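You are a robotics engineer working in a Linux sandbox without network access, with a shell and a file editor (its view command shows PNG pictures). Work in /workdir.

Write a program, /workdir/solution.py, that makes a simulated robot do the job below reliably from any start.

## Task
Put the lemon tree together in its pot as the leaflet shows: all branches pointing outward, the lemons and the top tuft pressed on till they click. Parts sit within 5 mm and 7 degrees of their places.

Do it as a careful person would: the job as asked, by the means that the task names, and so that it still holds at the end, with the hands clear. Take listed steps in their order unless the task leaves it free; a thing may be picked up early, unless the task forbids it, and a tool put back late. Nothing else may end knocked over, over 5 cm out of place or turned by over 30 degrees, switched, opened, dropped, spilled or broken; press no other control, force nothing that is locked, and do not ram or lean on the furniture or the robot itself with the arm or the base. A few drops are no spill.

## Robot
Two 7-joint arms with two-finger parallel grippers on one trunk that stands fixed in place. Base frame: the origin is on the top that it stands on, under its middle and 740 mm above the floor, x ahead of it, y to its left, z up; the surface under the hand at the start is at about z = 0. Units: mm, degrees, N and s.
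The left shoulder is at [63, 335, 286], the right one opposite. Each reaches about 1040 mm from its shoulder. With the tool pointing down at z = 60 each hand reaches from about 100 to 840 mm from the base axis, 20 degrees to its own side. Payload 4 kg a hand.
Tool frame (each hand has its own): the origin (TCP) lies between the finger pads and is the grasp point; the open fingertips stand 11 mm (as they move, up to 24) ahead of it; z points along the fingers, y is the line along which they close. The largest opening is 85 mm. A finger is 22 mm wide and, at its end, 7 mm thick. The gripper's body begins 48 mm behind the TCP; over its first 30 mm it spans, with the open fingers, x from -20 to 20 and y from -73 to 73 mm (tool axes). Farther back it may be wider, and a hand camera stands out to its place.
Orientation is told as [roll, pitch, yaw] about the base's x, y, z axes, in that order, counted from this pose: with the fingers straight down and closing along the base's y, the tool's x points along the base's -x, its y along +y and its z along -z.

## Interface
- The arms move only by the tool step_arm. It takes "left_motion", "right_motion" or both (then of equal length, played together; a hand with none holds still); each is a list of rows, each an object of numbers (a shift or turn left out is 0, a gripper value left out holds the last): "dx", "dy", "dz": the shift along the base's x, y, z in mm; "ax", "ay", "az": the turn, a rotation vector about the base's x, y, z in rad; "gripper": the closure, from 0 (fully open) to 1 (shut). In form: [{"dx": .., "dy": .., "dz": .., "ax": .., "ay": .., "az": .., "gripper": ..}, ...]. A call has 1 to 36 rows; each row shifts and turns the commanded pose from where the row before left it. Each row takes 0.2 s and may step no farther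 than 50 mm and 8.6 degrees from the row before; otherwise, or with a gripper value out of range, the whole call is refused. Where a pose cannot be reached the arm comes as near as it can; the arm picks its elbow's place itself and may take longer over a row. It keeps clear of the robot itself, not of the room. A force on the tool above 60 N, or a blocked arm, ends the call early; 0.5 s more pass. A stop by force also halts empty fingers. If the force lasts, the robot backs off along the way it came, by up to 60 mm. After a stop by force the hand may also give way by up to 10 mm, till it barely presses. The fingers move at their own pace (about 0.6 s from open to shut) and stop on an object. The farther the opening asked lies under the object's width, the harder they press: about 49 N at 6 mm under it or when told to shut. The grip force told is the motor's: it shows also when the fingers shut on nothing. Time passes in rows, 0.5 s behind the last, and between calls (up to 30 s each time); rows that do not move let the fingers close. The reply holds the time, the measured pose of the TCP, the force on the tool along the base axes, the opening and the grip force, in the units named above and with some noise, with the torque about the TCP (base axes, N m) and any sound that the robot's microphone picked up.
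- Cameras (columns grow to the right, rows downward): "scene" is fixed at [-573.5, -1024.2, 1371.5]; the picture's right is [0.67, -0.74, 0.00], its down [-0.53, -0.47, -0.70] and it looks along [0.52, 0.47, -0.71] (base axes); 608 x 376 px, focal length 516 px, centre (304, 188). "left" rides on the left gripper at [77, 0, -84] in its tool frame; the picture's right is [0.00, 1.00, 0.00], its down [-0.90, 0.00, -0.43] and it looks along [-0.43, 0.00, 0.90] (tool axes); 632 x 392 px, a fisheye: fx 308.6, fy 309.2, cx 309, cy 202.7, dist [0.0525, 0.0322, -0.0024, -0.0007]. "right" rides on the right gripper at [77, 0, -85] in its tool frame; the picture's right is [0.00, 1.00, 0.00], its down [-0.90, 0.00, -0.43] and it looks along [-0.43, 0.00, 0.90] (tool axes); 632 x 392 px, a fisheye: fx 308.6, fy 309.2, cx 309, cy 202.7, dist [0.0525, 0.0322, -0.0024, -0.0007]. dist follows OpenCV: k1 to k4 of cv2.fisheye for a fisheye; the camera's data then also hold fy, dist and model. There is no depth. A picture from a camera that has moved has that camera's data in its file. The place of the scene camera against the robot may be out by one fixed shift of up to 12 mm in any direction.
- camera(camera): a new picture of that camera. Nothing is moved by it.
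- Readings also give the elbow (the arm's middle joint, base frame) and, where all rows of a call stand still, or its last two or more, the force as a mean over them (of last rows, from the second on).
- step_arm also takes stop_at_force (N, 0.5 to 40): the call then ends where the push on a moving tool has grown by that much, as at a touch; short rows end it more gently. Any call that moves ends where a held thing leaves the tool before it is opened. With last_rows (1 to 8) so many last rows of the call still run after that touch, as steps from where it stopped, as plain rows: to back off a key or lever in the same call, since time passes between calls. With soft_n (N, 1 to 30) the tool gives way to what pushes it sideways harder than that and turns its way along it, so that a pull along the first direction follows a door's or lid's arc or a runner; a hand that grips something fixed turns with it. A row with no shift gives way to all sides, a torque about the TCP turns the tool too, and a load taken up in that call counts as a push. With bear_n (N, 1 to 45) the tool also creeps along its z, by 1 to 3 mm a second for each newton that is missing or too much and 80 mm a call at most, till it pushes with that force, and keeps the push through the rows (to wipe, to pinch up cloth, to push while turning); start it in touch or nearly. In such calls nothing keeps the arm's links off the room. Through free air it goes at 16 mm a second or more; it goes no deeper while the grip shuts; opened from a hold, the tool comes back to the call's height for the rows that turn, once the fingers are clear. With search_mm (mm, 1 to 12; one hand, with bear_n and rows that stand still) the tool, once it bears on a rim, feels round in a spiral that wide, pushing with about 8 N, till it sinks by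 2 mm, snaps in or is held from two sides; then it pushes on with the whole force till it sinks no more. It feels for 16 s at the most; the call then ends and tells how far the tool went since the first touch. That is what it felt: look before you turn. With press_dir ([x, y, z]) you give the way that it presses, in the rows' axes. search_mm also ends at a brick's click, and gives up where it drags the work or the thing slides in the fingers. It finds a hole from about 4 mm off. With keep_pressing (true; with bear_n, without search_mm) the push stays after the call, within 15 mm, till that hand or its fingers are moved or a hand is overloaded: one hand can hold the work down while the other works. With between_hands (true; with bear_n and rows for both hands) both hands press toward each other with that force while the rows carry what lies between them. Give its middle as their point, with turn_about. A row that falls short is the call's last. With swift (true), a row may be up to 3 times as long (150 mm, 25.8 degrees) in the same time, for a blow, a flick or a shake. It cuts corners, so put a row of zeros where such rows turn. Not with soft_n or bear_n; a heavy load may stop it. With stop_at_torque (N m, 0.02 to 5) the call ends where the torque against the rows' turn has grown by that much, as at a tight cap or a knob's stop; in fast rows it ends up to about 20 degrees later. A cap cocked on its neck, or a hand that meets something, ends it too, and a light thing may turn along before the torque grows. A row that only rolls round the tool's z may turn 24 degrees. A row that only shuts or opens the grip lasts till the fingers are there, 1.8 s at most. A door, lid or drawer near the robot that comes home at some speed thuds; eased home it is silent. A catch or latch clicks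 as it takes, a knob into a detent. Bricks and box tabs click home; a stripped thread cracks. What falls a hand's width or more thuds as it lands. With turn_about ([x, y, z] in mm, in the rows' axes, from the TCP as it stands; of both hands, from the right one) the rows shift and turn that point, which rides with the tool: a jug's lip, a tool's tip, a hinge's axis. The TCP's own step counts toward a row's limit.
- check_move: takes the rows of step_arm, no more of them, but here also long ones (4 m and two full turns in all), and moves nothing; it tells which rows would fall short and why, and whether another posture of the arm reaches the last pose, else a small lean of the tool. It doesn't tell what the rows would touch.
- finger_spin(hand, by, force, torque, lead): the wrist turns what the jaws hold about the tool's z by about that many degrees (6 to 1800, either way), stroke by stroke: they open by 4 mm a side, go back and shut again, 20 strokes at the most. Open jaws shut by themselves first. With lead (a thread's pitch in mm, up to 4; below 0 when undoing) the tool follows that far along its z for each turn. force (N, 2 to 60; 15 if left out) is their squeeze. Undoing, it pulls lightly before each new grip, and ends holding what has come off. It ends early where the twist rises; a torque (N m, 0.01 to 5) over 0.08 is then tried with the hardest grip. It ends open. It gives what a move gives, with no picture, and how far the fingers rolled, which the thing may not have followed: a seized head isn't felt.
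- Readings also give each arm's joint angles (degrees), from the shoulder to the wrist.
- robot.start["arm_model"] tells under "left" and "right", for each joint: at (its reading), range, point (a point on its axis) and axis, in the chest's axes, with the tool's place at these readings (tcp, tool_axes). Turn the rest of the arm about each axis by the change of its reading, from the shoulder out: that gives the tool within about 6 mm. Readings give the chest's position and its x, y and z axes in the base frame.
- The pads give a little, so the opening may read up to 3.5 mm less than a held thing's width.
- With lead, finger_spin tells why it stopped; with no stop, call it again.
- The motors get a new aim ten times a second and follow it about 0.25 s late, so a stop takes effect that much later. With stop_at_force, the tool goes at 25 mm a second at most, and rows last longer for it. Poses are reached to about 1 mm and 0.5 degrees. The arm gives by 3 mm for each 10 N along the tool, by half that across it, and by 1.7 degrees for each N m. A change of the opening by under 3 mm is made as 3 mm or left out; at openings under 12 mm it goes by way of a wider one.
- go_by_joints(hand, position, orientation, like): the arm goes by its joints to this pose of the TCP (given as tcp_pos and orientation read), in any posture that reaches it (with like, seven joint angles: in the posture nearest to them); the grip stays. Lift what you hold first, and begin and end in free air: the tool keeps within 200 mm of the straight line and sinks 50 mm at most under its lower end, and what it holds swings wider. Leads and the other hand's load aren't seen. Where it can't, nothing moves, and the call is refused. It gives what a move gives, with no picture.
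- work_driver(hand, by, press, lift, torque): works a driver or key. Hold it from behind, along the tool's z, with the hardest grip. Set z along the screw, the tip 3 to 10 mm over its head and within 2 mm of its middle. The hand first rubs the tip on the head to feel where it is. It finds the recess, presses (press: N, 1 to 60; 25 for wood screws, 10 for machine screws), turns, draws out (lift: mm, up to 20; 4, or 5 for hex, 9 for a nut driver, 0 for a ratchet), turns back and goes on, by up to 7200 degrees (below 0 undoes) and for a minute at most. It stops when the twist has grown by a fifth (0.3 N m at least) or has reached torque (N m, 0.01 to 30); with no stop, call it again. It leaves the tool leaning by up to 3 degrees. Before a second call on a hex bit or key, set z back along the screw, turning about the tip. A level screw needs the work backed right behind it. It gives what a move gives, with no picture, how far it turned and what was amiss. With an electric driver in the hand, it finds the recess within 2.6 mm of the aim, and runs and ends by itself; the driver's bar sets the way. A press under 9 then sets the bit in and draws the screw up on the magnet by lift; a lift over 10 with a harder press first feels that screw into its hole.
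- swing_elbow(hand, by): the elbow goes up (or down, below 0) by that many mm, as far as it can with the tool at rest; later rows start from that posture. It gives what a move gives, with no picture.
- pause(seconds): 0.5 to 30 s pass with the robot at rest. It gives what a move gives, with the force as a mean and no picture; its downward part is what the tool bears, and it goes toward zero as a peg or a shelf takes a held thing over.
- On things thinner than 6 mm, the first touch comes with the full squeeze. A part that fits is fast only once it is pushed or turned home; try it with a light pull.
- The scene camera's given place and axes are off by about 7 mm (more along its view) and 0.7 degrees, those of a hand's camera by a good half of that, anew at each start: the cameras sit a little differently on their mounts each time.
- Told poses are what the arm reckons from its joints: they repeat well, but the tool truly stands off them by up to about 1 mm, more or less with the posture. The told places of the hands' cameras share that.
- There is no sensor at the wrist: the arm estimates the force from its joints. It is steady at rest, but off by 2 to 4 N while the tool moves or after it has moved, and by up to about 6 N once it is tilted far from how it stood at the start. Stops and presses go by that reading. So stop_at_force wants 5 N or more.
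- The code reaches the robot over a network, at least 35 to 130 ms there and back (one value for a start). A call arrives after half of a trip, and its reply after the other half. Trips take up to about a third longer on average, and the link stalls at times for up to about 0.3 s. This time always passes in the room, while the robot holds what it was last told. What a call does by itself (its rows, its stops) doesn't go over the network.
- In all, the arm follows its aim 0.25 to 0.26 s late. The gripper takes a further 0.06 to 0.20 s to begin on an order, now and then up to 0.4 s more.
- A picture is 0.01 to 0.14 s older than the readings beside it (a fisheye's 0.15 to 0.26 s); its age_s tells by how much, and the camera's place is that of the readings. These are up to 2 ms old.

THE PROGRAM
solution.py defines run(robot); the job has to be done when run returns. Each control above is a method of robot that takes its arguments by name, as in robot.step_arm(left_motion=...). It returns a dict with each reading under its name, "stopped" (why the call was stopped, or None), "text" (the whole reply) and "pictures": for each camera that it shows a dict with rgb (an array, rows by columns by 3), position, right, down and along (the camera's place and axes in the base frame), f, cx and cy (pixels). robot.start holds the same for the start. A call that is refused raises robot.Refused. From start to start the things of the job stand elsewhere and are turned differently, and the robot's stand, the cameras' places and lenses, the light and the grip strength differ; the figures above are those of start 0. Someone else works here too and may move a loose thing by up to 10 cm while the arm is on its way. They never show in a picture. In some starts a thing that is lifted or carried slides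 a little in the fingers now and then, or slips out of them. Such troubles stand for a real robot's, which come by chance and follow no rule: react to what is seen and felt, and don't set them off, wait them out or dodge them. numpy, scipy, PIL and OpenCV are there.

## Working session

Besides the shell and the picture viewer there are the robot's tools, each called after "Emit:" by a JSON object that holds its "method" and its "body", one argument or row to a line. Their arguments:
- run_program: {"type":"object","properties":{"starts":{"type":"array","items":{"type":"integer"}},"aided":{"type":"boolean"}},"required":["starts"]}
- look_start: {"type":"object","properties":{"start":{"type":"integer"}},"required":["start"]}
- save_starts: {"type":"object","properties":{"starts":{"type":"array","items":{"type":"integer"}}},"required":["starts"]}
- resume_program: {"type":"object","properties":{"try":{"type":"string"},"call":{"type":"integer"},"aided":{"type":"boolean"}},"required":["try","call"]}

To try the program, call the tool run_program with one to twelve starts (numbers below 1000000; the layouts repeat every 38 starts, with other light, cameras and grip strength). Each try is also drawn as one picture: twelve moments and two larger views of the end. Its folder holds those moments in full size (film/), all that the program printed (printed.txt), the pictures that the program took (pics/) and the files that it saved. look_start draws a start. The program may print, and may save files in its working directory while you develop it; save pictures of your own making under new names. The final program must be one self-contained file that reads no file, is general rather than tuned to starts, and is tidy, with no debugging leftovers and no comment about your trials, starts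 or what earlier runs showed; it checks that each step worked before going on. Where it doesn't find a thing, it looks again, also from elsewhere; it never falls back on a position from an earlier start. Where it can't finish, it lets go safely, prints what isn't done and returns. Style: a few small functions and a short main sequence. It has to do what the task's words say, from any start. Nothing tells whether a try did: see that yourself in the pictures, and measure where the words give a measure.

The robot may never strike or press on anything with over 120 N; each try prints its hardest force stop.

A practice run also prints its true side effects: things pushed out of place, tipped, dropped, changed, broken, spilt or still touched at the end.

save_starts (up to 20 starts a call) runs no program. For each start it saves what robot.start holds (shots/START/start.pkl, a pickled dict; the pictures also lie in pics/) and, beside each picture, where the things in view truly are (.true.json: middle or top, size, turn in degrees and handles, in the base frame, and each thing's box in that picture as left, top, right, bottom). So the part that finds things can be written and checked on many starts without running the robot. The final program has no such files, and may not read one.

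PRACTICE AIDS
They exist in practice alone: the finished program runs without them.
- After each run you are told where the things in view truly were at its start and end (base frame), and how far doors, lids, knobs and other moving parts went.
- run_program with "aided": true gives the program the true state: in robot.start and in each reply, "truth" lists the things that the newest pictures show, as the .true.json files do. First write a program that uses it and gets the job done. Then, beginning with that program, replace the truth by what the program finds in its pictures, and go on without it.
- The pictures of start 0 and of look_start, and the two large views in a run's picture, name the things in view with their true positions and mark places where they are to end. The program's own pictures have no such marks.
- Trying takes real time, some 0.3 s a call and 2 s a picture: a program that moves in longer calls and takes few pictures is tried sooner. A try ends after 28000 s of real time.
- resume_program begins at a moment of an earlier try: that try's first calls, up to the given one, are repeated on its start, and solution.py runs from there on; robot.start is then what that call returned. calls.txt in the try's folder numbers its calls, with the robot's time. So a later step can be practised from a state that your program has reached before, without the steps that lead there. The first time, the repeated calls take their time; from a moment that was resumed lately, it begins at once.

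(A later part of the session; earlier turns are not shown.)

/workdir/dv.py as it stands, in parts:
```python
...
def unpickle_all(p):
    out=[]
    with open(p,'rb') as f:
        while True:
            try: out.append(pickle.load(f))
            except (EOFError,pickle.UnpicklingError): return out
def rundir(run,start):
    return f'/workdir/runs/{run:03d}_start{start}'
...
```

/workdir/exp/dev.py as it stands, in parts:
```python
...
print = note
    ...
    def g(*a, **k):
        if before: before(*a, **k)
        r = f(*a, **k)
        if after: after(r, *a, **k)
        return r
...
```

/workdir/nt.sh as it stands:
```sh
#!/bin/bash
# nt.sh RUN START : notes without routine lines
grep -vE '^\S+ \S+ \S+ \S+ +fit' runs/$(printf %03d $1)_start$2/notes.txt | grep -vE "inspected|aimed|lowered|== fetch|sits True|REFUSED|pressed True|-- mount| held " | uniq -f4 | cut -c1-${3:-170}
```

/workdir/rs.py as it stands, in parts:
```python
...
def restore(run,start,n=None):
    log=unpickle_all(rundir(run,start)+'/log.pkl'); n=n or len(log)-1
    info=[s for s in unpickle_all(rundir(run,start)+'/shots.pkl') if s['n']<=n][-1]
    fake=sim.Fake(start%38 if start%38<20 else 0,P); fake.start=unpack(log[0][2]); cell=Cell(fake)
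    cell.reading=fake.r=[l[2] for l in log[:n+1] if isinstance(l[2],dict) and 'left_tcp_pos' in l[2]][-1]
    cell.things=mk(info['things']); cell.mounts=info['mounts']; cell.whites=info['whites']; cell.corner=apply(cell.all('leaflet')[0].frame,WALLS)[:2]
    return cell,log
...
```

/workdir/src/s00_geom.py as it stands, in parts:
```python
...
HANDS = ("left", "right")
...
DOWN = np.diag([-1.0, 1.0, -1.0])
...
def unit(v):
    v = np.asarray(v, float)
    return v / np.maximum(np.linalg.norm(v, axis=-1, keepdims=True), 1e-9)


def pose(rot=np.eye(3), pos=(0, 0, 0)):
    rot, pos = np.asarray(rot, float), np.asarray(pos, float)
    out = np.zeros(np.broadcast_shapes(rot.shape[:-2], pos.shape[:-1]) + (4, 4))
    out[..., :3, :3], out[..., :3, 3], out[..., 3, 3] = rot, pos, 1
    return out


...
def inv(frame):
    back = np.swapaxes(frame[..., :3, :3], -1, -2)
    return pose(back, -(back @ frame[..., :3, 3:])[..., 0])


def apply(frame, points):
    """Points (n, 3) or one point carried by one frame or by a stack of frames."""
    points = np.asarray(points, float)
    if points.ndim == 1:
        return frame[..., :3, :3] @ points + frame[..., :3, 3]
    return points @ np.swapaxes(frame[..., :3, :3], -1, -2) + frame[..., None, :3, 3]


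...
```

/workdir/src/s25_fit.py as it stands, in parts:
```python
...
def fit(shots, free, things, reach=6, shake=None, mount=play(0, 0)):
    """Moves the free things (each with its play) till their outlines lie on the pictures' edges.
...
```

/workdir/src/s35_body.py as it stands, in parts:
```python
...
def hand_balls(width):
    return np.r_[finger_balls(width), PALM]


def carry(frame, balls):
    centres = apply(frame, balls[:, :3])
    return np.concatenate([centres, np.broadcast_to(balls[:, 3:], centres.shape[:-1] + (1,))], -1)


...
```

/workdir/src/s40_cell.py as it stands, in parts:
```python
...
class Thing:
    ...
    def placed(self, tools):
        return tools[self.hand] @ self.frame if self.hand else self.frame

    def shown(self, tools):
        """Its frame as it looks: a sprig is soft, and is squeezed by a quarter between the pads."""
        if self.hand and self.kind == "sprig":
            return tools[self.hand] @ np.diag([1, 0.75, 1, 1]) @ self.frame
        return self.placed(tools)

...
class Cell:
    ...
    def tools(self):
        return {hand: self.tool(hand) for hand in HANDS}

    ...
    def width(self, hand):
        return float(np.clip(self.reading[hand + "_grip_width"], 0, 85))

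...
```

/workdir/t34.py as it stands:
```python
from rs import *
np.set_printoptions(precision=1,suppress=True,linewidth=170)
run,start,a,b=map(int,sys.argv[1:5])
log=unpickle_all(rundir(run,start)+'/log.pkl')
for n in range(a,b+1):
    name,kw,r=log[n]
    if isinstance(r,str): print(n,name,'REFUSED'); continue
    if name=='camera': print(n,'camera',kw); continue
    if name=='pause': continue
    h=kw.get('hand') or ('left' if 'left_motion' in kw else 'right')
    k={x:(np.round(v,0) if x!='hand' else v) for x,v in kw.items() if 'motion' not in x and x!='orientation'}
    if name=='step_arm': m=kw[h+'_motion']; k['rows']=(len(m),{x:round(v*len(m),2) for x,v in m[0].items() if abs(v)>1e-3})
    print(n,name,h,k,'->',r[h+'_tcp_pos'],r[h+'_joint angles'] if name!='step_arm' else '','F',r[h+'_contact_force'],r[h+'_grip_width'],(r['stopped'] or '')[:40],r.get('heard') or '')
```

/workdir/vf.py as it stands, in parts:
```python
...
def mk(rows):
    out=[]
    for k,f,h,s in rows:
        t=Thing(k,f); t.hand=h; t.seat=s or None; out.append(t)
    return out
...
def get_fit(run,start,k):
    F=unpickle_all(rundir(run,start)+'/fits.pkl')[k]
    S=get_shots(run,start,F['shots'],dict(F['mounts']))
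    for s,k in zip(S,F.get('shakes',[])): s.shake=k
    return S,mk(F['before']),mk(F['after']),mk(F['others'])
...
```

View /workdir/v/a.png

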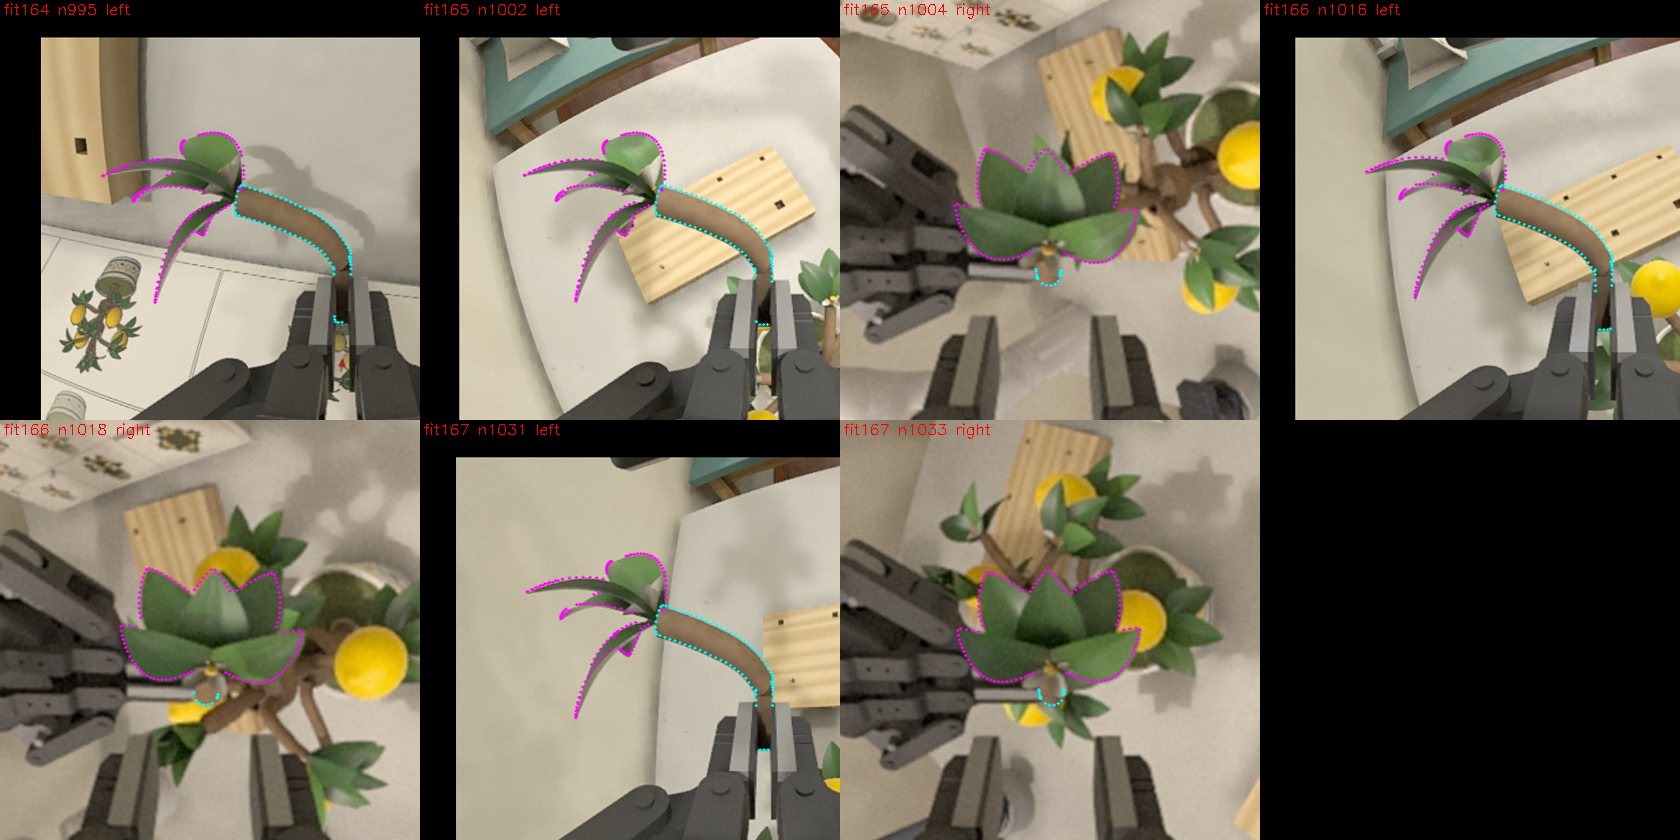

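```bash
cd /workdir && export OMP_NUM_THREADS=1 OPENBLAS_NUM_THREADS=1 && cat > t46.py <<'E'
from rs import *
np.set_printoptions(precision=1,suppress=True,linewidth=170)
for k,n in ((165,1008),):
    S,b,a,o=get_fit(12,6,k); p=a[0]
    cell,log=restore(12,6,n)
    print(log[n][2]['text'])
    T=cell.tools(); part=T['left']@p.frame
    G=inv(part)@T['right']; print('taker in part frame',G.round(2)); print('giver in part frame',inv(p.frame).round(2))
    B=carry(G,hand_balls(cell.width('right')))
    d,i=cKDTree(p.shape.points).query(B[:,:3]); g=d-B[:,3]; j=np.argsort(g)[:5]
    print([(g[x].round(1),B[x],p.shape.points[i[x]],p.shape.colours[i[x]]) for x in j])
    L=carry(inv(p.frame),hand_balls(cell.width('left')))
    D=np.linalg.norm(B[:,None,:3]-L[:,:3],axis=-1)-B[:,None,3]-L[:,3]; a_,b_=np.unravel_index(D.argmin(),D.shape); print('hands',D.min(),hand_balls(25.5)[a_],hand_balls(7)[b_])
for n in range(1005,1200):
    name,kw,r=log[n]
    if name=='step_arm' and not isinstance(r,str) and r['stopped']: print(n,r['stopped'][:90],r['left_contact_force'],r['right_contact_force'],log[n-1][2].get('left_contact_force'),log[n-1][2].get('right_contact_force'))
E
python3 t46.py
```

```text
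t: 1710.7
left_tcp_pos: [419.4, -187.4, 400.1]
left_orientation: [5.3, 41.5, 64.0]
left_contact_force: [2.5, -0.7, -0.6]
left_moment: [-0.14, 0.36, 0.05]
left_grip_width: 5.9
left_grasp_force: 36.2
left_joint angles: [28.9, 42.1, -19.7, 44.0, -28.1, 88.5, 74.0]
left_elbow: [308.2, 199.1, 598.9]
right_tcp_pos: [413.0, -270.1, 438.6]
right_orientation: [-47.8, -7.8, 159.8]
right_contact_force: [-2.9, 1.2, -2.8]
right_moment: [0.24, 0.12, 0.16]
right_grip_width: 25.5
right_grasp_force: 0.0
right_joint angles: [-82.1, 11.9, -63.8, 95.0, -37.4, 86.0, -0.5]
right_elbow: [62.0, -412.1, 699.0]
right joints allow a turn about the tool's z of: [180.0, -280.0]
chest position: [-0.2, -0.2, 285.8]
chest axes: [[1.0, 0.0, 0.0], [0.0, 1.0, 0.0], [0.0, 0.0, 1.0]]
stopped in row 5 (right hand): the force on the tool changed by as much as was asked; the commanded pose now lies on the row's line, as far along as the tool got
taker in part frame [[ 1.  -0.  -0.2 33.1]
 [-0.  -1.  -0.   1.1]
 [-0.2  0.  -1.  93.5]
 [ 0.   0.   0.   1. ]]
giver in part frame [[ 0.  -1.  -0.1  1.7]
 [-0.   0.1 -1.  23.6]
 [ 1.   0.  -0.  10.7]
 [ 0.   0.   0.   1. ]]
[(np.float64(9.5), array([37.2, 17.1, 71. ,  3.6]), array([48.5, 14. , 65.1]), np.int64(1)), (np.float64(9.5), array([ 37. , -15.4,  71.3,   3.6]), array([ 48.2, -13.7,  64.8]), np.int64(1)), (np.float64(11.5), array([38.1, 17.1, 76.1,  3.6]), array([49.5, 15.4, 66.4]), np.int64(1)), (np.float64(11.8), array([ 37.9, -15.4,  76.4,   3.6]), array([ 49.5, -15.4,  66.4]), np.int64(1)), (np.float64(13.8), array([ 32. , -15.4,  72.2,   3.6]), array([43.7, -5. , 64.6]), np.int64(6))]
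hands 45.95376394369456 [ -7.7 -16.2  21.4   3.6] [ 13.  -11.3 -20.2   7. ]
1008 stopped in row 5 (right hand): the force on the tool changed by as much as was asked; the  [2.5, -0.7, -0.6] [-2.9, 1.2, -2.8] [0.2, 3.4, -1.9] [-1.3, -3.1, 1.6]
1020 stopped in row 5 (right hand): the force on the tool changed by as much as was asked; the  [0.8, 0.6, -0.1] [-0.4, 0.0, -1.3] [1.3, 1.8, -1.0] [0.1, -1.6, -0.2]
1035 stopped in row 5 (right hand): the force on the tool changed by as much as was asked; the  [-0.4, 4.9, -1.9] [1.2, -2.4, -0.8] [0.5, 4.1, -2.1] [-0.4, -0.6, -0.2]
1047 stopped in row 4 (right hand): the force on the tool changed by as much as was asked; the  [-0.5, 2.7, -1.3] [-0.6, -0.5, -1.2] [-0.7, 4.8, -1.5] [-1.4, -1.4, 1.0]
1062 stopped in row 5 (right hand): the force on the tool changed by as much as was asked; the  [1.1, 3.6, 0.1] [0.7, -1.3, -0.3] [2.4, 2.4, -1.3] [-1.7, 0.7, -0.4]
1074 stopped in row 4 (right hand): the force on the tool changed by as much as was asked; the  [0.4, 3.2, -1.5] [1.2, -2.1, -0.9] [0.8, 2.9, -1.1] [1.5, -0.4, -0.9]
1081 stopped in row 16 (left hand): the force on the tool changed by as much as was asked; the  [0.4, 1.5, 0.5] [0.1, 1.0, -1.6] [0.8, 1.7, -1.5] [0.2, 1.0, -1.6]
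1165 stopped in row 4 (right hand): the force on the tool changed by as much as was asked; the  [1.1, 2.8, -2.1] [-1.0, 0.7, -2.0] [-0.9, 7.3, -4.1] [1.1, -3.6, 0.3]
1180 stopped in row 4 (right hand): the force on the tool changed by as much as was asked; the  [0.3, 1.3, -0.9] [0.2, 1.7, 0.3] [-0.1, 5.1, -3.0] [1.3, -2.8, 0.4]
1194 stopped in row 5 (right hand): the force on the tool changed by as much as was asked; the  [1.3, 1.8, -0.8] [0.1, 0.0, -0.2] [1.2, 3.2, -1.5] [-1.4, 1.0, 1.2]
```

```bash
cd /workdir && export OMP_NUM_THREADS=1 OPENBLAS_NUM_THREADS=1 && cat > t46.py <<'E'
from rs import *
np.set_printoptions(precision=1,suppress=True,linewidth=170)
F=unpickle_all(rundir(12,6)+'/fits.pkl'); log=unpickle_all(rundir(12,6)+'/log.pkl')
def tool(r,h): return pose(Rotation.from_euler("xyz", r[h + "_orientation"], degrees=True).as_matrix() @ DOWN, r[h + "_tcp_pos"])
for n in (1008,1020,1035,1047,1062,1074,1165,1180,1194):
    f=[f for f in F if f['shots'][-1]<n][-1]; p=mk(f['after'])[0]; r=log[n][2]; T={h:tool(r,h) for h in HANDS}
    B=carry(T['right'],hand_balls(r['right_grip_width'])); out=[]
    for fr in (p.placed(T),p.shown(T)):
        d,i=cKDTree(apply(fr,p.shape.points)).query(B[:,:3]); g=d-B[:,3]; j=g.argmin(); out+=[g[j].round(1),p.shape.points[i[j]]]
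    print(n,*out)
E
python3 t46.py; grep -h -A4 -E "^\S+ \S+ \S+ \S+ -- pass" runs/01[12]_*/notes.txt | grep -E "held|pass" | cut -d']' -f2 | sort | uniq -c | sort -rn | head -40; grep -h " held " runs/012_*/notes.txt | awk '{print $10}' | sort | uniq -c
```

```text
1008 9.5 [48.5 14.  65.1] 0.2 [ 51.4 -17.3  67.9]
1020 8.1 [49.5 15.4 66.4] 1.4 [54.3 18.3 68.9]
1035 6.9 [49.5 15.4 66.4] -0.5 [55.  18.8 69.3]
1047 6.8 [49.5 15.4 66.4] 0.8 [55.7 18.1 69.1]
1062 7.3 [49.5 15.4 66.4] 1.3 [ 55.7 -18.1  69.1]
1074 7.3 [ 49.5 -15.4  66.4] 0.7 [55.7 18.1 69.1]
1165 8.6 [49.5 15.4 66.4] 0.9 [ 54.3 -18.3  68.9]
1180 7.5 [49.5 15.4 66.4] 0.4 [55.7 18.1 69.1]
1194 7.1 [49.5 15.4 66.4] 0.7 [55.7 18.1 69.1]
     12  -- pass left 8.3
     12  -- pass left 7.3
      5  -- pass right 7.3
      4  -- pass left 9.3
      3  -- pass right 13.3
      3  -- pass right 10.4
      3  -- pass left 13.3
      1  -- pass right 9.8
      1  -- pass right 9.7
      1  -- pass right 7.6
      1  -- pass right 6.3
      1  -- pass right 6.0
      1  -- pass right 15.3
      1  -- pass right 13.2
      1  -- pass right 12.9
      1  -- pass right 10.5
      1  -- pass right 10.3
      1  -- pass right 10.0
      1  -- pass left 9.4
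      1  -- pass left 7.2
      1  -- pass left 6.9
      1  -- pass left 13.6
      1  -- pass left 13.4
      1   held right cost 9.4 w 9.5->7.5 tool tilt 67 skew 15 grip 44.9
      1   held right cost 7.3 w 9.5->7.6 tool tilt 50 skew 0 grip 43.0
      1   held right cost 7.3 w 9.5->7.5 tool tilt 34 skew 0 grip 42.7
      1   held right cost 7.2 w 9.5->7.6 tool tilt 46 skew 0 grip 44.7
      1   held right cost 6.9 w 9.5->7.2 tool tilt 35 skew 0 grip 44.0
      1   held right cost 13.6 w 7.8->6.1 tool tilt 80 skew 0 grip 43.0
      1   held right cost 13.3 w 7.8->7.7 tool tilt 91 skew 0 grip 37.5
      1   held left cost 9.7 w 9.5->10.4 tool tilt 91 skew 15 grip 44.5
      1   held left cost 7.6 w 9.5->7.2 tool tilt 65 skew 0 grip 44.8
      1   held left cost 7.3 w 9.5->7.8 tool tilt 78 skew 0 grip 43.2
      1   held left cost 7.3 w 9.5->7.7 tool tilt 113 skew 0 grip 37.4
      1   held left cost 7.3 w 9.5->7.5 tool tilt 33 skew 0 grip 40.2
      1   held left cost 7.3 w 9.5->10.7 tool tilt 56 skew 0 grip 45.1
      1   held left cost 6.3 w 9.5->10.4 tool tilt 61 skew 0 grip 44.7
      1   held left cost 6.0 w 41.6->41.6 tool tilt 12 skew 0 grip 49.7
      1   held left cost 15.3 w 7.8->6.1 tool tilt 50 skew 0 grip 43.0
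      1   held left cost 13.3 w 7.8->5.6 tool tilt 97 skew 0 grip 43.1
     15 11.2->11.2
      3 11.2->11.3
      7 11.2->11.5
      7 11.2->11.6
      1 12.2->12.2
      1 12.2->12.3
      1 12.2->12.4
      2 12.2->12.5
      1 15.8->15.5
      2 15.8->15.7
      1 15.8->15.8
      3 15.8->16.0
      1 15.8->17.2
      1 21.0->22.1
      1 3
      2 41.6->41.5
      1 41.6->41.6
      3 44.6->43.1
      8 44.6->43.2
      7 44.6->43.5
      3 44.6->43.6
      3 44.6->43.7
      1 44.6->43.9
      6 44.6->44.0
      1 44.6->44.1
      3 47.5->47.5
      3 47.5->47.6
      1 47.5->47.7
      2 7.8->5.8
      2 7.8->6.1
      1 7.8->6.4
      1 7.8->6.5
      2 7.8->6.8
      2 7.8->7.2
      2 7.8->7.3
      1 7.8->7.7
      2 9.5->10.4
      1 9.5->7.1
      1 9.5->7.2
      9 9.5->7.5
      8 9.5->7.6
      7 9.5->7.7
      2 9.5->7.8
      1 9.5->7.9
      1 9.5->8.0
      4 9.5->8.1
      1 9.5->8.4
      1 since
```

```bash
cd /workdir && for s in 41 4 83 8 13; do echo "## $s"; grep -B4 -A5 -E "^\S+ \S+ \S+ \S+ -- pass" runs/012_start$s/notes.txt | grep -E "held|pass|in hand|inspected" | cut -d']' -f2 | cut -c1-100; done
```

```text
## 41
  inspected sprig [ 226. -220.   18.
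  held left cost 8.3 w 7.8->6.1 tool tilt 14 skew 0 grip 41.6
   fit136 in hand 1.3mm 2.7d ag=0.86 0.86
 -- pass left 7.3
   fit137 in hand 0.7mm 3.0d ag=0.99 0.99/0.99
  inspected sprig [ 177. -290.   32.
  held left cost 10.3 w 7.8->7.2 tool tilt 25 skew 0 grip 41.7
   fit149 in hand 0.9mm 0.8d ag=0.55 0.55
 -- pass left 7.3
   fit150 in hand 1.1mm 1.2d ag=0.86 0.66/0.91
  held right cost 7.3 w 9.5->7.5 tool tilt 34 skew 0 grip 42.7
   fit151 in hand 0.4mm 0.4d ag=0.90 0.86/0.91
## 4
  inspected sprig [ 270. -287.   32.
  held left cost 11.5 w 7.8->7.3 tool tilt 25 skew 0 grip 42.9
   fit145 in hand 0.9mm 0.5d ag=0.58 0.58
 -- pass left 7.3
   fit146 in hand 1.6mm 1.3d ag=0.85 0.49/0.98
  held right cost 7.3 w 9.5->7.6 tool tilt 50 skew 0 grip 43.0
   fit147 in hand 0.3mm 0.5d ag=0.90 0.86/0.92
## 83
  inspected sprig [ 290. -195.   32.
  held right cost 10.9 w 7.8->7.2 tool tilt 25 skew 0 grip 39.7
   fit146 in hand 0.6mm 1.7d ag=0.54 0.54
 -- pass right 7.3
   fit147 in hand 0.9mm 1.3d ag=0.87 0.93/0.67
  held left cost 7.3 w 9.5->7.5 tool tilt 33 skew 0 grip 40.2
   fit148 in hand 0.2mm 0.2d ag=0.87 0.87/0.86
## 8
  inspected sprig [ 258. -515.   19.
  held right cost 11.3 w 7.8->6.8 tool tilt 37 skew 90 grip 43.9
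   fit125 in hand 3.0mm 2.2d ag=0.95 0.95
 -- pass right 9.7
   fit126 in hand 1.0mm 1.5d ag=0.94 0.98/0.91
  held left cost 9.7 w 9.5->10.4 tool tilt 91 skew 15 grip 44.5
   fit127 in hand 0.4mm 1.7d ag=0.92 0.91/0.95
  inspected sprig [ 550. -333.   33.
  held right cost 13.2 w 9.5->7.6 tool tilt 2 skew 0 grip 45.0
   fit137 in hand 0.5mm 0.2d ag=0.97 0.97
 -- pass right 13.2
   fit138 in hand 0.5mm 0.4d ag=0.93 0.93/0.93
  held left cost 13.2 w 7.8->5.8 tool tilt 116 skew 0 grip 43.1
   fit139 in hand 1.0mm 0.5d ag=0.93 0.84/0.95
 -- pass left 7.2
   fit140 in hand 0.9mm 0.9d ag=0.94 0.94/0.94
  held right cost 7.2 w 9.5->7.6 tool tilt 46 skew 0 grip 44.7
   fit141 in hand 1.4mm 1.4d ag=0.96 0.96/0.96
  inspected sprig [ 189. -505.   32.
  held right cost 13.1 w 9.5->7.6 tool tilt 31 skew 0 grip 44.3
   fit151 in hand 0.5mm 0.6d ag=1.00 1.00
 -- pass right 12.9
   fit152 in hand 1.5mm 0.7d ag=0.97 0.97/0.97
  held left cost 12.9 w 7.8->5.8 tool tilt 57 skew 0 grip 43.6
   fit153 in hand 0.2mm 0.3d ag=0.80 0.98/0.76
 -- pass left 6.9
   fit154 in hand 1.6mm 0.3d ag=0.95 1.00/0.94
  held right cost 6.9 w 9.5->7.2 tool tilt 35 skew 0 grip 44.0
   fit155 in hand 0.4mm 0.7d ag=0.92 0.89/0.98
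## 13
  inspected sprig [379. 137.  20.
  held right cost 7.6 w 7.8->6.4 tool tilt 35 skew 90 grip 44.2
   fit134 in hand 4.0mm 1.4d ag=0.95 0.95
 -- pass right 6.3
   fit135 in hand 1.2mm 1.0d ag=0.92 0.89/0.95
  held left cost 6.3 w 9.5->10.4 tool tilt 61 skew 0 grip 44.7
   fit136 in hand 1.6mm 1.4d ag=0.93 0.86/0.96
  inspected sprig [ 638. -155.   33.
  held right cost 3.3 w 9.5->8.1 tool tilt 32 skew 15 grip 44.6
   fit147 in hand 1.1mm 1.2d ag=0.92 0.92
 -- pass right 15.3
   fit148 in hand 1.0mm 0.1d ag=0.88 0.86/0.89
  held left cost 15.3 w 7.8->6.1 tool tilt 50 skew 0 grip 43.0
   fit149 in hand 2.3mm 2.3d ag=0.96 0.92/0.97
 -- pass left 9.4
   fit150 in hand 0.6mm 0.3d ag=0.96 0.87/0.98
  held right cost 9.4 w 9.5->7.5 tool tilt 67 skew 15 grip 44.9
   fit151 in hand 0.2mm 2.3d ag=0.93 0.92/0.93
```

```bash
cd /workdir && export OMP_NUM_THREADS=1 OPENBLAS_NUM_THREADS=1
cat > t47.py <<'E'
"""for each sprig mount: where the squeezed peg is against the rigid one"""
from vf import *
import sys,re,glob
np.set_printoptions(precision=1,suppress=True,linewidth=170)
for d in sorted(glob.glob(f'runs/{int(sys.argv[1]):03d}_*')):
    F=unpickle_all(d+'/fits.pkl'); L=open(d+'/notes.txt').read().split('\n'); last=None
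    for i,l in enumerate(L):
        m=re.search(r'fit(\d+) (\w+) (\w+)',l)
        if m: last=m
        if ' aimed ' in l and last[3]=='sprig' or ' aimed ' in l and F[int(last[1])]['after'][0][0]=='sprig':
            f=F[int(last[1])]['after'][0][1]; S=inv(f)@np.diag([1,.75,1,1])@f
            nxt=[x.split('] ',1)[1][:60] for x in L[i+1:i+5] if 'fit' not in x.split('] ',1)[-1][:6]][:1]
            print(d[5:],last[1],'n',inv(f)[:3,1].round(2)*10,'tip',S[:3,3],'lean',np.degrees(unit(S[:3,2])[:2]),l.split('aimed')[1][:22],nxt)
E
python3 t47.py 12
```

```text
012_start13 118 n [-0.1 10.   0. ] tip [-0.   0.3  0. ] lean [ 0. -0.]  off [-0.2  0.  31.3]  [' lowered off [-0.5  0.5  0.3] tilt 0.5 F [-0.4 -0.9  9.2] w ']
012_start13 128 n [-0.1 10.   0.1] tip [ 0.  -0.2 -0. ] lean [ 0.  -0.1]  off [-0.5 -0.3 31. ]  [' lowered off [0.6 2.8 0.4] tilt 2.2 F [0.2 0.1 2.5] w 7.5 tr']
012_start13 141 n [-0.1 10.   0.1] tip [ 0.  -0.1 -0. ] lean [ 0.  -0.2]  off [-0.6 -0.3 30.7]  [' lowered off [ 0.1 -1.3  1.2] tilt 1.5 F [-0.6 -1.6  2.9] w ']
012_start13 155 n [-1.1 -9.6  2.6] tip [-0.2 -2.   0.5] lean [0.4 3.7]  off [ 1.5  0.8 30.6]  [' lowered off [0.3 1.  0.7] tilt 2.1 F [0.5 1.3 1.1] w 8.1 tr']
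012_start39 120 n [-0.2 10.  -0.2] tip [ 0.  -0.1  0. ] lean [-0.   0.3]  off [-0.1 -0.6 31. ]  [' lowered off [ 1.1 -0.2  0.8] tilt 1.4 F [-1.3  0.3 -0.9] w ']
012_start39 130 n [-0.1 10.   0. ] tip [ 0.  -0.1 -0. ] lean [ 0.  -0.1]  off [ 0.4  1.1 31.4]  [' lowered off [-0.3  1.4  2.3] tilt 1.5 F [0.5 0.2 7.5] w 7.7']
012_start39 140 n [  0.1 -10.   -0. ] tip [-0.   0.3  0. ] lean [ 0. -0.]  off [ 0.   0.9 31.5]  [' lowered off [-0.7 -0.1  0.5] tilt 1.0 F [-0.2  1.4  5.4] w ']
012_start39 150 n [  0. -10.  -0.] tip [-0.   0.1  0. ] lean [ 0. -0.]  off [-0.1 -0.4 31.3]  [' lowered off [-1.1  0.5  0.9] tilt 2.0 F [-0.1  0.9  7.7] w ']
012_start4 118 n [ 0.  10.   0.1] tip [0. 0. 0.] lean [-0.  -0.1]  off [ 0.7  0.9 31.2]  [' lowered off [ 0.2 -2.3  0.2] tilt 2.3 F [0.9 0.5 7.8] w 7.6']
012_start4 129 n [-0.1 10.   0.1] tip [-0.   0.3  0. ] lean [ 0.  -0.1]  off [-0.1 -0.1 30.9]  [' lowered off [ 0.3 -1.2  1.2] tilt 1.5 F [-0.3 -0.3  0.5] w ']
012_start4 139 n [ 0.1 10.  -0. ] tip [ 0.   0.2 -0. ] lean [0. 0.]  off [ 0.2 -0.7 30.6]  [' lowered off [ 0.7 -1.  -0.3] tilt 0.9 F [-0.4 -0.6  5.3] w ']
012_start4 151 n [  0.  -10.   -0.1] tip [-0.  0.  0.] lean [ 0.  -0.1]  off [ 0.4 -0.6 30.5]  [' lowered off [ 0.4 -0.7  0.9] tilt 0.4 F [-1.6  0.4  7.1] w ']
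012_start41 120 n [ 0.2 10.  -0.6] tip [-0.  -0.2  0. ] lean [0.  0.8]  off [-0.6 -0.5 31.4]  [' lowered off [0.  1.  1.1] tilt 1.5 F [-1.3  1.2  0.8] w 7.5']
012_start41 130 n [ 1.2 -9.7 -2.3] tip [-0.2  1.7  0.4] lean [ 0.4 -3.2]  off [ 0.9  1.2 31.2]  [' lowered off [-0.5 -0.8 -0. ] tilt 1.0 F [1.1 1.5 5.7] w 8.1']
012_start41 143 n [ -0.  -10.   -0.1] tip [0.  0.3 0. ] lean [-0.  -0.2]  off [-0.9  0.4 30.3]  [' lowered off [ 0.3  1.3 -0. ] tilt 0.7 F [-1.5 -0.2 -0.5] w ']
012_start41 156 n [  0.1 -10.   -0. ] tip [ 0.  -0.2 -0. ] lean [ 0. -0.]  off [ 0.4  0.3 31.1]  [' lowered off [-0.8 -0.9 -0.6] tilt 1.0 F [-1.   2.4  3.9] w ']
012_start43 120 n [ 0.8  9.7 -2.3] tip [-0.2 -2.1  0.5] lean [0.3 3.3]  off [-0.1  0.3 31. ]  [' lowered off [ 0.6  1.6 -0.7] tilt 1.8 F [-0.9  2.   4.7] w ']
012_start43 130 n [ 0.9  9.7 -2.4] tip [-0.2 -2.1  0.5] lean [0.3 3.3]  off [-0.1 -1.  32. ]  [' lowered off [0.5 1.1 0.5] tilt 2.0 F [0.2 0.  7.1] w 8.1 tr']
012_start43 141 n [-0.3 10.  -0. ] tip [ 0.  -0.5  0. ] lean [-0.  0.]  off [-0.1 -0.8 30.8]  ["  SEARCH ['the right tool went since the first touch: [0.5, "]
012_start43 155 n [ 0.1 10.  -0. ] tip [-0.  -0.3  0. ] lean [0. 0.]  off [ 0.2  0.1 31.6]  [' lowered off [ 0.6 -0.1  1.3] tilt 1.1 F [ 0.5 -1.9  5. ] w ']
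012_start6 134 n [-0. 10. -0.] tip [-0.   0.1 -0. ] lean [-0.  0.]  off [-0.  -0.3 31.6]  [' lowered off [ 0.5 -0.3  0.1] tilt 0.7 F [-0.2 -0.4  0.2] w ']
012_start6 144 n [-0.9  9.8  1.8] tip [-0.1  1.   0.2] lean [ 0.2 -2.6]  off [ 0.5  0.3 30.8]  [' lowered off [0.5 0.6 0.7] tilt 1.2 F [-0.6  1.3  4.2] w 7.9']
012_start6 158 n [ 0.1 10.  -0.3] tip [-0.  -0.4  0. ] lean [0.  0.4]  off [-0.1  0.9 30.5]  [' lowered off [ 0.1 -1.7  0.6] tilt 0.8 F [1.  0.5 3.1] w 7.7']
012_start8 118 n [  0. -10.   0.] tip [ 0. -0.  0.] lean [-0.   0.1]  off [-0.3  0.2 30.8]  [' lowered off [-0.8 -0.2  0.4] tilt 0.8 F [-0.8 -0.2  6.4] w ']
012_start8 131 n [ 1.2 -9.7 -2.3] tip [-0.2  1.8  0.4] lean [ 0.4 -3.2]  off [ 0.2  0.6 30.5]  [' lowered off [0.1 0.1 0.5] tilt 1.8 F [ 0.  -0.8  4.3] w 7.9']
012_start8 145 n [ 0.  10.  -0.1] tip [-0.  -0.2  0. ] lean [0.  0.1]  off [ 1.5 -0.2 30.2]  [' lowered off [ 1.2  0.5 -0.4] tilt 1.1 F [-0.9  0.7  4.9] w ']
012_start8 160 n [-0.1 10.   0.2] tip [-0.   0.3  0. ] lean [ 0.  -0.2]  off [-0.3 -0.1 31.2]  ['Trying again, as the sprig did not go in.']
012_start8 166 n [-0. 10.  0.] tip [-0.   0.2  0. ] lean [ 0.  -0.1]  off [-0.1 -0.4 30.7]  ['Trying again, as the sprig did not go in.']
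012_start8 171 n [ 0. 10. -0.] tip [ 0.   0.1 -0. ] lean [0. 0.]  off [-0.2 -0.5 30.8]  ['Trying again, as the sprig did not go in.']
012_start8 177 n [ 0.1 10.  -0. ] tip [ 0.   0.1 -0. ] lean [0. 0.]  off [ 0.  -0.3 31. ]  [' lowered off [-0.2  0.3  0.8] tilt 0.7 F [-1.1 -0.2  7.5] w ']
012_start83 119 n [ 0. 10.  0.] tip [-0.  -0.2 -0. ] lean [-0. -0.]  off [ 0.6 -0.2 30.7]  ["  SEARCH ['the left tool went since the first touch: [-0.1, "]
012_start83 129 n [-0.1 10.   0.3] tip [-0.   0.1  0. ] lean [ 0.  -0.4]  off [ 0.8 -0.1 31.3]  [' lowered off [ 0.5 -0.6  0.1] tilt 1.2 F [ 0.2 -0.6  2.7] w ']
012_start83 140 n [-0.8  9.7  2.4] tip [-0.2  2.2  0.5] lean [ 0.3 -3.4]  off [-0.2 -0.8 30.8]  [' lowered off [-0.1 -0.2  0.3] tilt 1.7 F [ 1.  -0.6  6. ] w ']
012_start83 152 n [  0. -10.   0.] tip [ 0. -0.  0.] lean [-0.  0.]  off [ 0.8 -0.3 30.3]  [' lowered off [ 0.2 -0.1  0.9] tilt 1.7 F [ 1.2 -2.7  4.6] w ']
```

```bash
cd /workdir && export OMP_NUM_THREADS=1 OPENBLAS_NUM_THREADS=1 && grep -n -A38 "fit155 in hand" runs/012_start8/notes.txt | cut -d: -f2- | cut -c1-190; python3 t34.py 12 8 1052 1068 | cut -c1-230;  python3 vf.py 12 8 160 161 166 167 mm=55
```

```text
[1036 t=1785 r=2396 c=389]   fit155 in hand 0.4mm 0.7d ag=0.92 0.89/0.98
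284-[1036 t=1785 r=2396 c=389] -- mount right cost 1.0 tool tilt 5
285-[1045 t=1811 r=2430 c=394]   fit156 follow_tree lemon 0.6mm 0.6d ag=0.70/0.90
286-[1045 t=1811 r=2431 c=395]   fit157 in hand 1.4mm 0.7d ag=0.84 0.90/0.79
287-[1045 t=1811 r=2431 c=396]   fit158 relate sprig 0.5mm 0.5d ag=0.86/0.83 thin trunk 0.4mm 0.3d ag=0.00/0.81
288-[1054 t=1827 r=2452 c=398]   fit159 relate sprig 0.8mm 0.8d ag=0.85/0.59/0.39 thin trunk 1.4mm 1.2d ag=0.76/0.62/0.61
289-[1059 t=1830 r=2457 c=399]   fit160 relate sprig 0.3mm 0.4d ag=0.34/0.67/0.39 thin trunk 0.2mm 0.3d ag=0.62/0.60/0.43
290-[1059 t=1830 r=2458 c=399]  aimed off [-0.3 -0.1 31.2] tilt 0.6 F [-2.   0.1  1.8] w 7.6 truth d=[ 0.2  1.3 -1.2] tilt 2/2
291-[1066 t=1838 r=2472 c=399]   fit161 relate sprig 1.0mm 1.0d ag=0.23/0.00 thin trunk 0.6mm 1.1d ag=0.55/0.65
292-[1068 t=1842 r=2478 c=399] Trying again, as the sprig did not go in.
293-[1068 t=1842 r=2478 c=399] -- mount right cost 3.1 tool tilt 7
294-[1075 t=1852 r=2493 c=401]   fit162 follow_tree lemon 0.3mm 0.2d ag=0.66/0.94
295-[1075 t=1852 r=2493 c=402]   fit163 in hand 0.3mm 1.4d ag=0.76 0.82/0.72
296-[1075 t=1852 r=2494 c=402]   fit164 relate sprig 0.4mm 0.1d ag=0.82/0.72 thin trunk 0.3mm 1.0d ag=0.00/0.66
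297-[1085 t=1870 r=2518 c=406]   fit165 relate sprig 0.6mm 1.2d ag=0.85/0.52/0.43 thin trunk 0.9mm 0.3d ag=0.56/0.42/0.55
298-[1090 t=1874 r=2524 c=406]   fit166 relate sprig 0.4mm 0.4d ag=0.45/0.65/0.46 thin trunk 0.6mm 0.6d ag=0.55/0.53/0.40
299-[1090 t=1874 r=2524 c=406]  aimed off [-0.1 -0.4 30.7] tilt 0.5 F [-0.1 -0.1  1.6] w 7.6 truth d=[-0.8  0.9 -1.5] tilt 2/2
300-[1097 t=1880 r=2536 c=407]   fit167 relate sprig 0.5mm 0.3d ag=0.19/0.00 thin trunk 0.9mm 0.7d ag=0.52/0.75
301-[1099 t=1884 r=2542 c=407] Trying again, as the sprig did not go in.
302-[1099 t=1884 r=2542 c=407] -- mount right cost 6.6 tool tilt 6
303-[1106 t=1898 r=2559 c=410]   fit168 follow_tree lemon 0.8mm 0.4d ag=0.67/0.94
304-[1106 t=1898 r=2560 c=411]   fit169 in hand 1.5mm 1.8d ag=0.89 0.90/0.89
305-[1106 t=1898 r=2560 c=411]   fit170 relate sprig 0.4mm 0.5d ag=0.85/0.87 thin trunk 1.6mm 1.2d ag=0.00/0.78
306-[1117 t=1916 r=2584 c=414]   fit171 relate sprig 0.5mm 1.7d ag=0.83/0.49/0.53 thin trunk 0.6mm 0.4d ag=0.78/0.64/0.62
307-[1117 t=1916 r=2584 c=414]  aimed off [-0.2 -0.5 30.8] tilt 1.2 F [-0.5 -2.   1.4] w 7.6 truth d=[-1.2  0.8 -0.9] tilt 2/2
308-[1124 t=1923 r=2597 c=414]   fit172 relate sprig 0.3mm 0.5d ag=0.15/0.00 thin trunk 1.1mm 1.2d ag=0.59/0.67
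309-[1126 t=1927 r=2603 c=414] Trying again, as the sprig did not go in.
310-[1126 t=1927 r=2605 c=416] -- mount right cost 9.1 tool tilt 7
311-[1134 t=1942 r=2622 c=419]   fit173 follow_tree lemon 0.8mm 0.1d ag=0.70/0.93
312-[1134 t=1942 r=2623 c=420]   fit174 in hand 1.3mm 1.2d ag=0.88 0.97/0.82
313-[1134 t=1942 r=2623 c=420]   fit175 relate sprig 0.8mm 0.8d ag=0.96/0.82 thin trunk 0.6mm 1.1d ag=0.00/0.79
314-[1143 t=1954 r=2639 c=422]   fit176 relate sprig 0.4mm 1.1d ag=0.84/0.46/0.70 thin trunk 1.4mm 0.9d ag=0.73/0.59/0.67
315-[1148 t=1958 r=2644 c=422]   fit177 relate sprig 0.3mm 0.2d ag=0.70/0.71/0.69 thin trunk 0.6mm 0.6d ag=0.69/0.68/0.42
316-[1148 t=1958 r=2645 c=423]  aimed off [ 0.  -0.3 31. ] tilt 0.7 F [-0.8 -0.9  0.3] w 7.6 truth d=[-0.5  1.  -1.5] tilt 2/2
317-[1155 t=1965 r=2657 c=423]   fit178 relate sprig 0.1mm 0.9d ag=0.77/0.00 thin trunk 0.7mm 1.0d ag=0.66/0.62
318-[1155 t=1965 r=2657 c=423]  lowered off [-0.2  0.3  0.8] tilt 0.7 F [-1.1 -0.2  7.5] w 7.6 truth d=[-1.   1.5 -1.9] tilt 3/3
319-[1163 t=1972 r=2667 c=423]   fit179 follow_tree lemon 3.7mm 2.6d ag=0.86/0.66
320-[1163 t=1972 r=2667 c=424]   fit180 relate sprig 1.3mm 1.1d ag=0.71/0.92 thin trunk 0.1mm 1.0d ag=0.52/0.91
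321-[1163 t=1972 r=2667 c=424]  sits True [-0.1 -0.4  1. ] 1.8d truth d=[-0.7  1.1 -1.3] tilt 2/2
1052 go_by_joints left {'hand': 'left', 'position': array([483., -57., 328.]), 'like': array([ 76.,  14.,  51., 112., -72.,  30., -54.])} -> [483.7, -57.1, 327.7] [73.0, 13.7, 47.2, 111.7, -70.4, 29.0, -55.7] F [-0.3, -1.3, -1.7] 
1054 camera {'camera': 'left'}
1055 step_arm right {'rows': (1, {'dx': 2.35, 'dy': 0.97, 'dz': -0.71, 'ax': -0.01, 'ay': 0.02, 'az': -0.01})} -> [563.8, -168.9, 287.9]  F [-1.8, 0.0, 2.0] 7.6  
1057 camera {'camera': 'left'}
1059 camera {'camera': 'right'}
1060 step_arm right {'stop_at_force': np.int64(8), 'rows': (3, {'dx': -0.09, 'dy': -0.7, 'dz': -8.11, 'ax': 0.01, 'ay': -0.01, 'az': -0.0})} -> [563.9, -168.9, 279.7]  F [-0.4, 0.1, 2.0] 7.6  
1061 step_arm right {'stop_at_force': np.int64(8), 'rows': (1, {'dx': -0.29, 'dy': -0.5, 'dz': 0.09, 'ay': -0.0, 'az': -0.01})} -> [562.9, -169.6, 279.5]  F [-0.3, 0.0, 1.7] 7.6  
1062 step_arm right {'stop_at_force': np.int64(8), 'rows': (9, {'dx': 1.46, 'dy': -0.41, 'dz': -25.69})} -> [565.9, -169.7, 257.4]  F [-1.1, -0.2, 8.4] 7.6  
1064 camera {'camera': 'left'}
1066 camera {'camera': 'right'}
1067 step_arm right {'rows': (8, {'dx': -0.34, 'dy': 0.8, 'dz': 31.99})} -> [565.1, -168.2, 285.7]  F [-1.5, -0.4, -0.1] 7.6  
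1068 step_arm right {'rows': (4, {'dx': 15.2, 'dy': -20.1, 'dz': 15.7, 'ay': -0.01, 'az': 0.01})} -> [579.7, -189.2, 301.5]  F [-0.5, 0.0, -0.4] 7.6  
```

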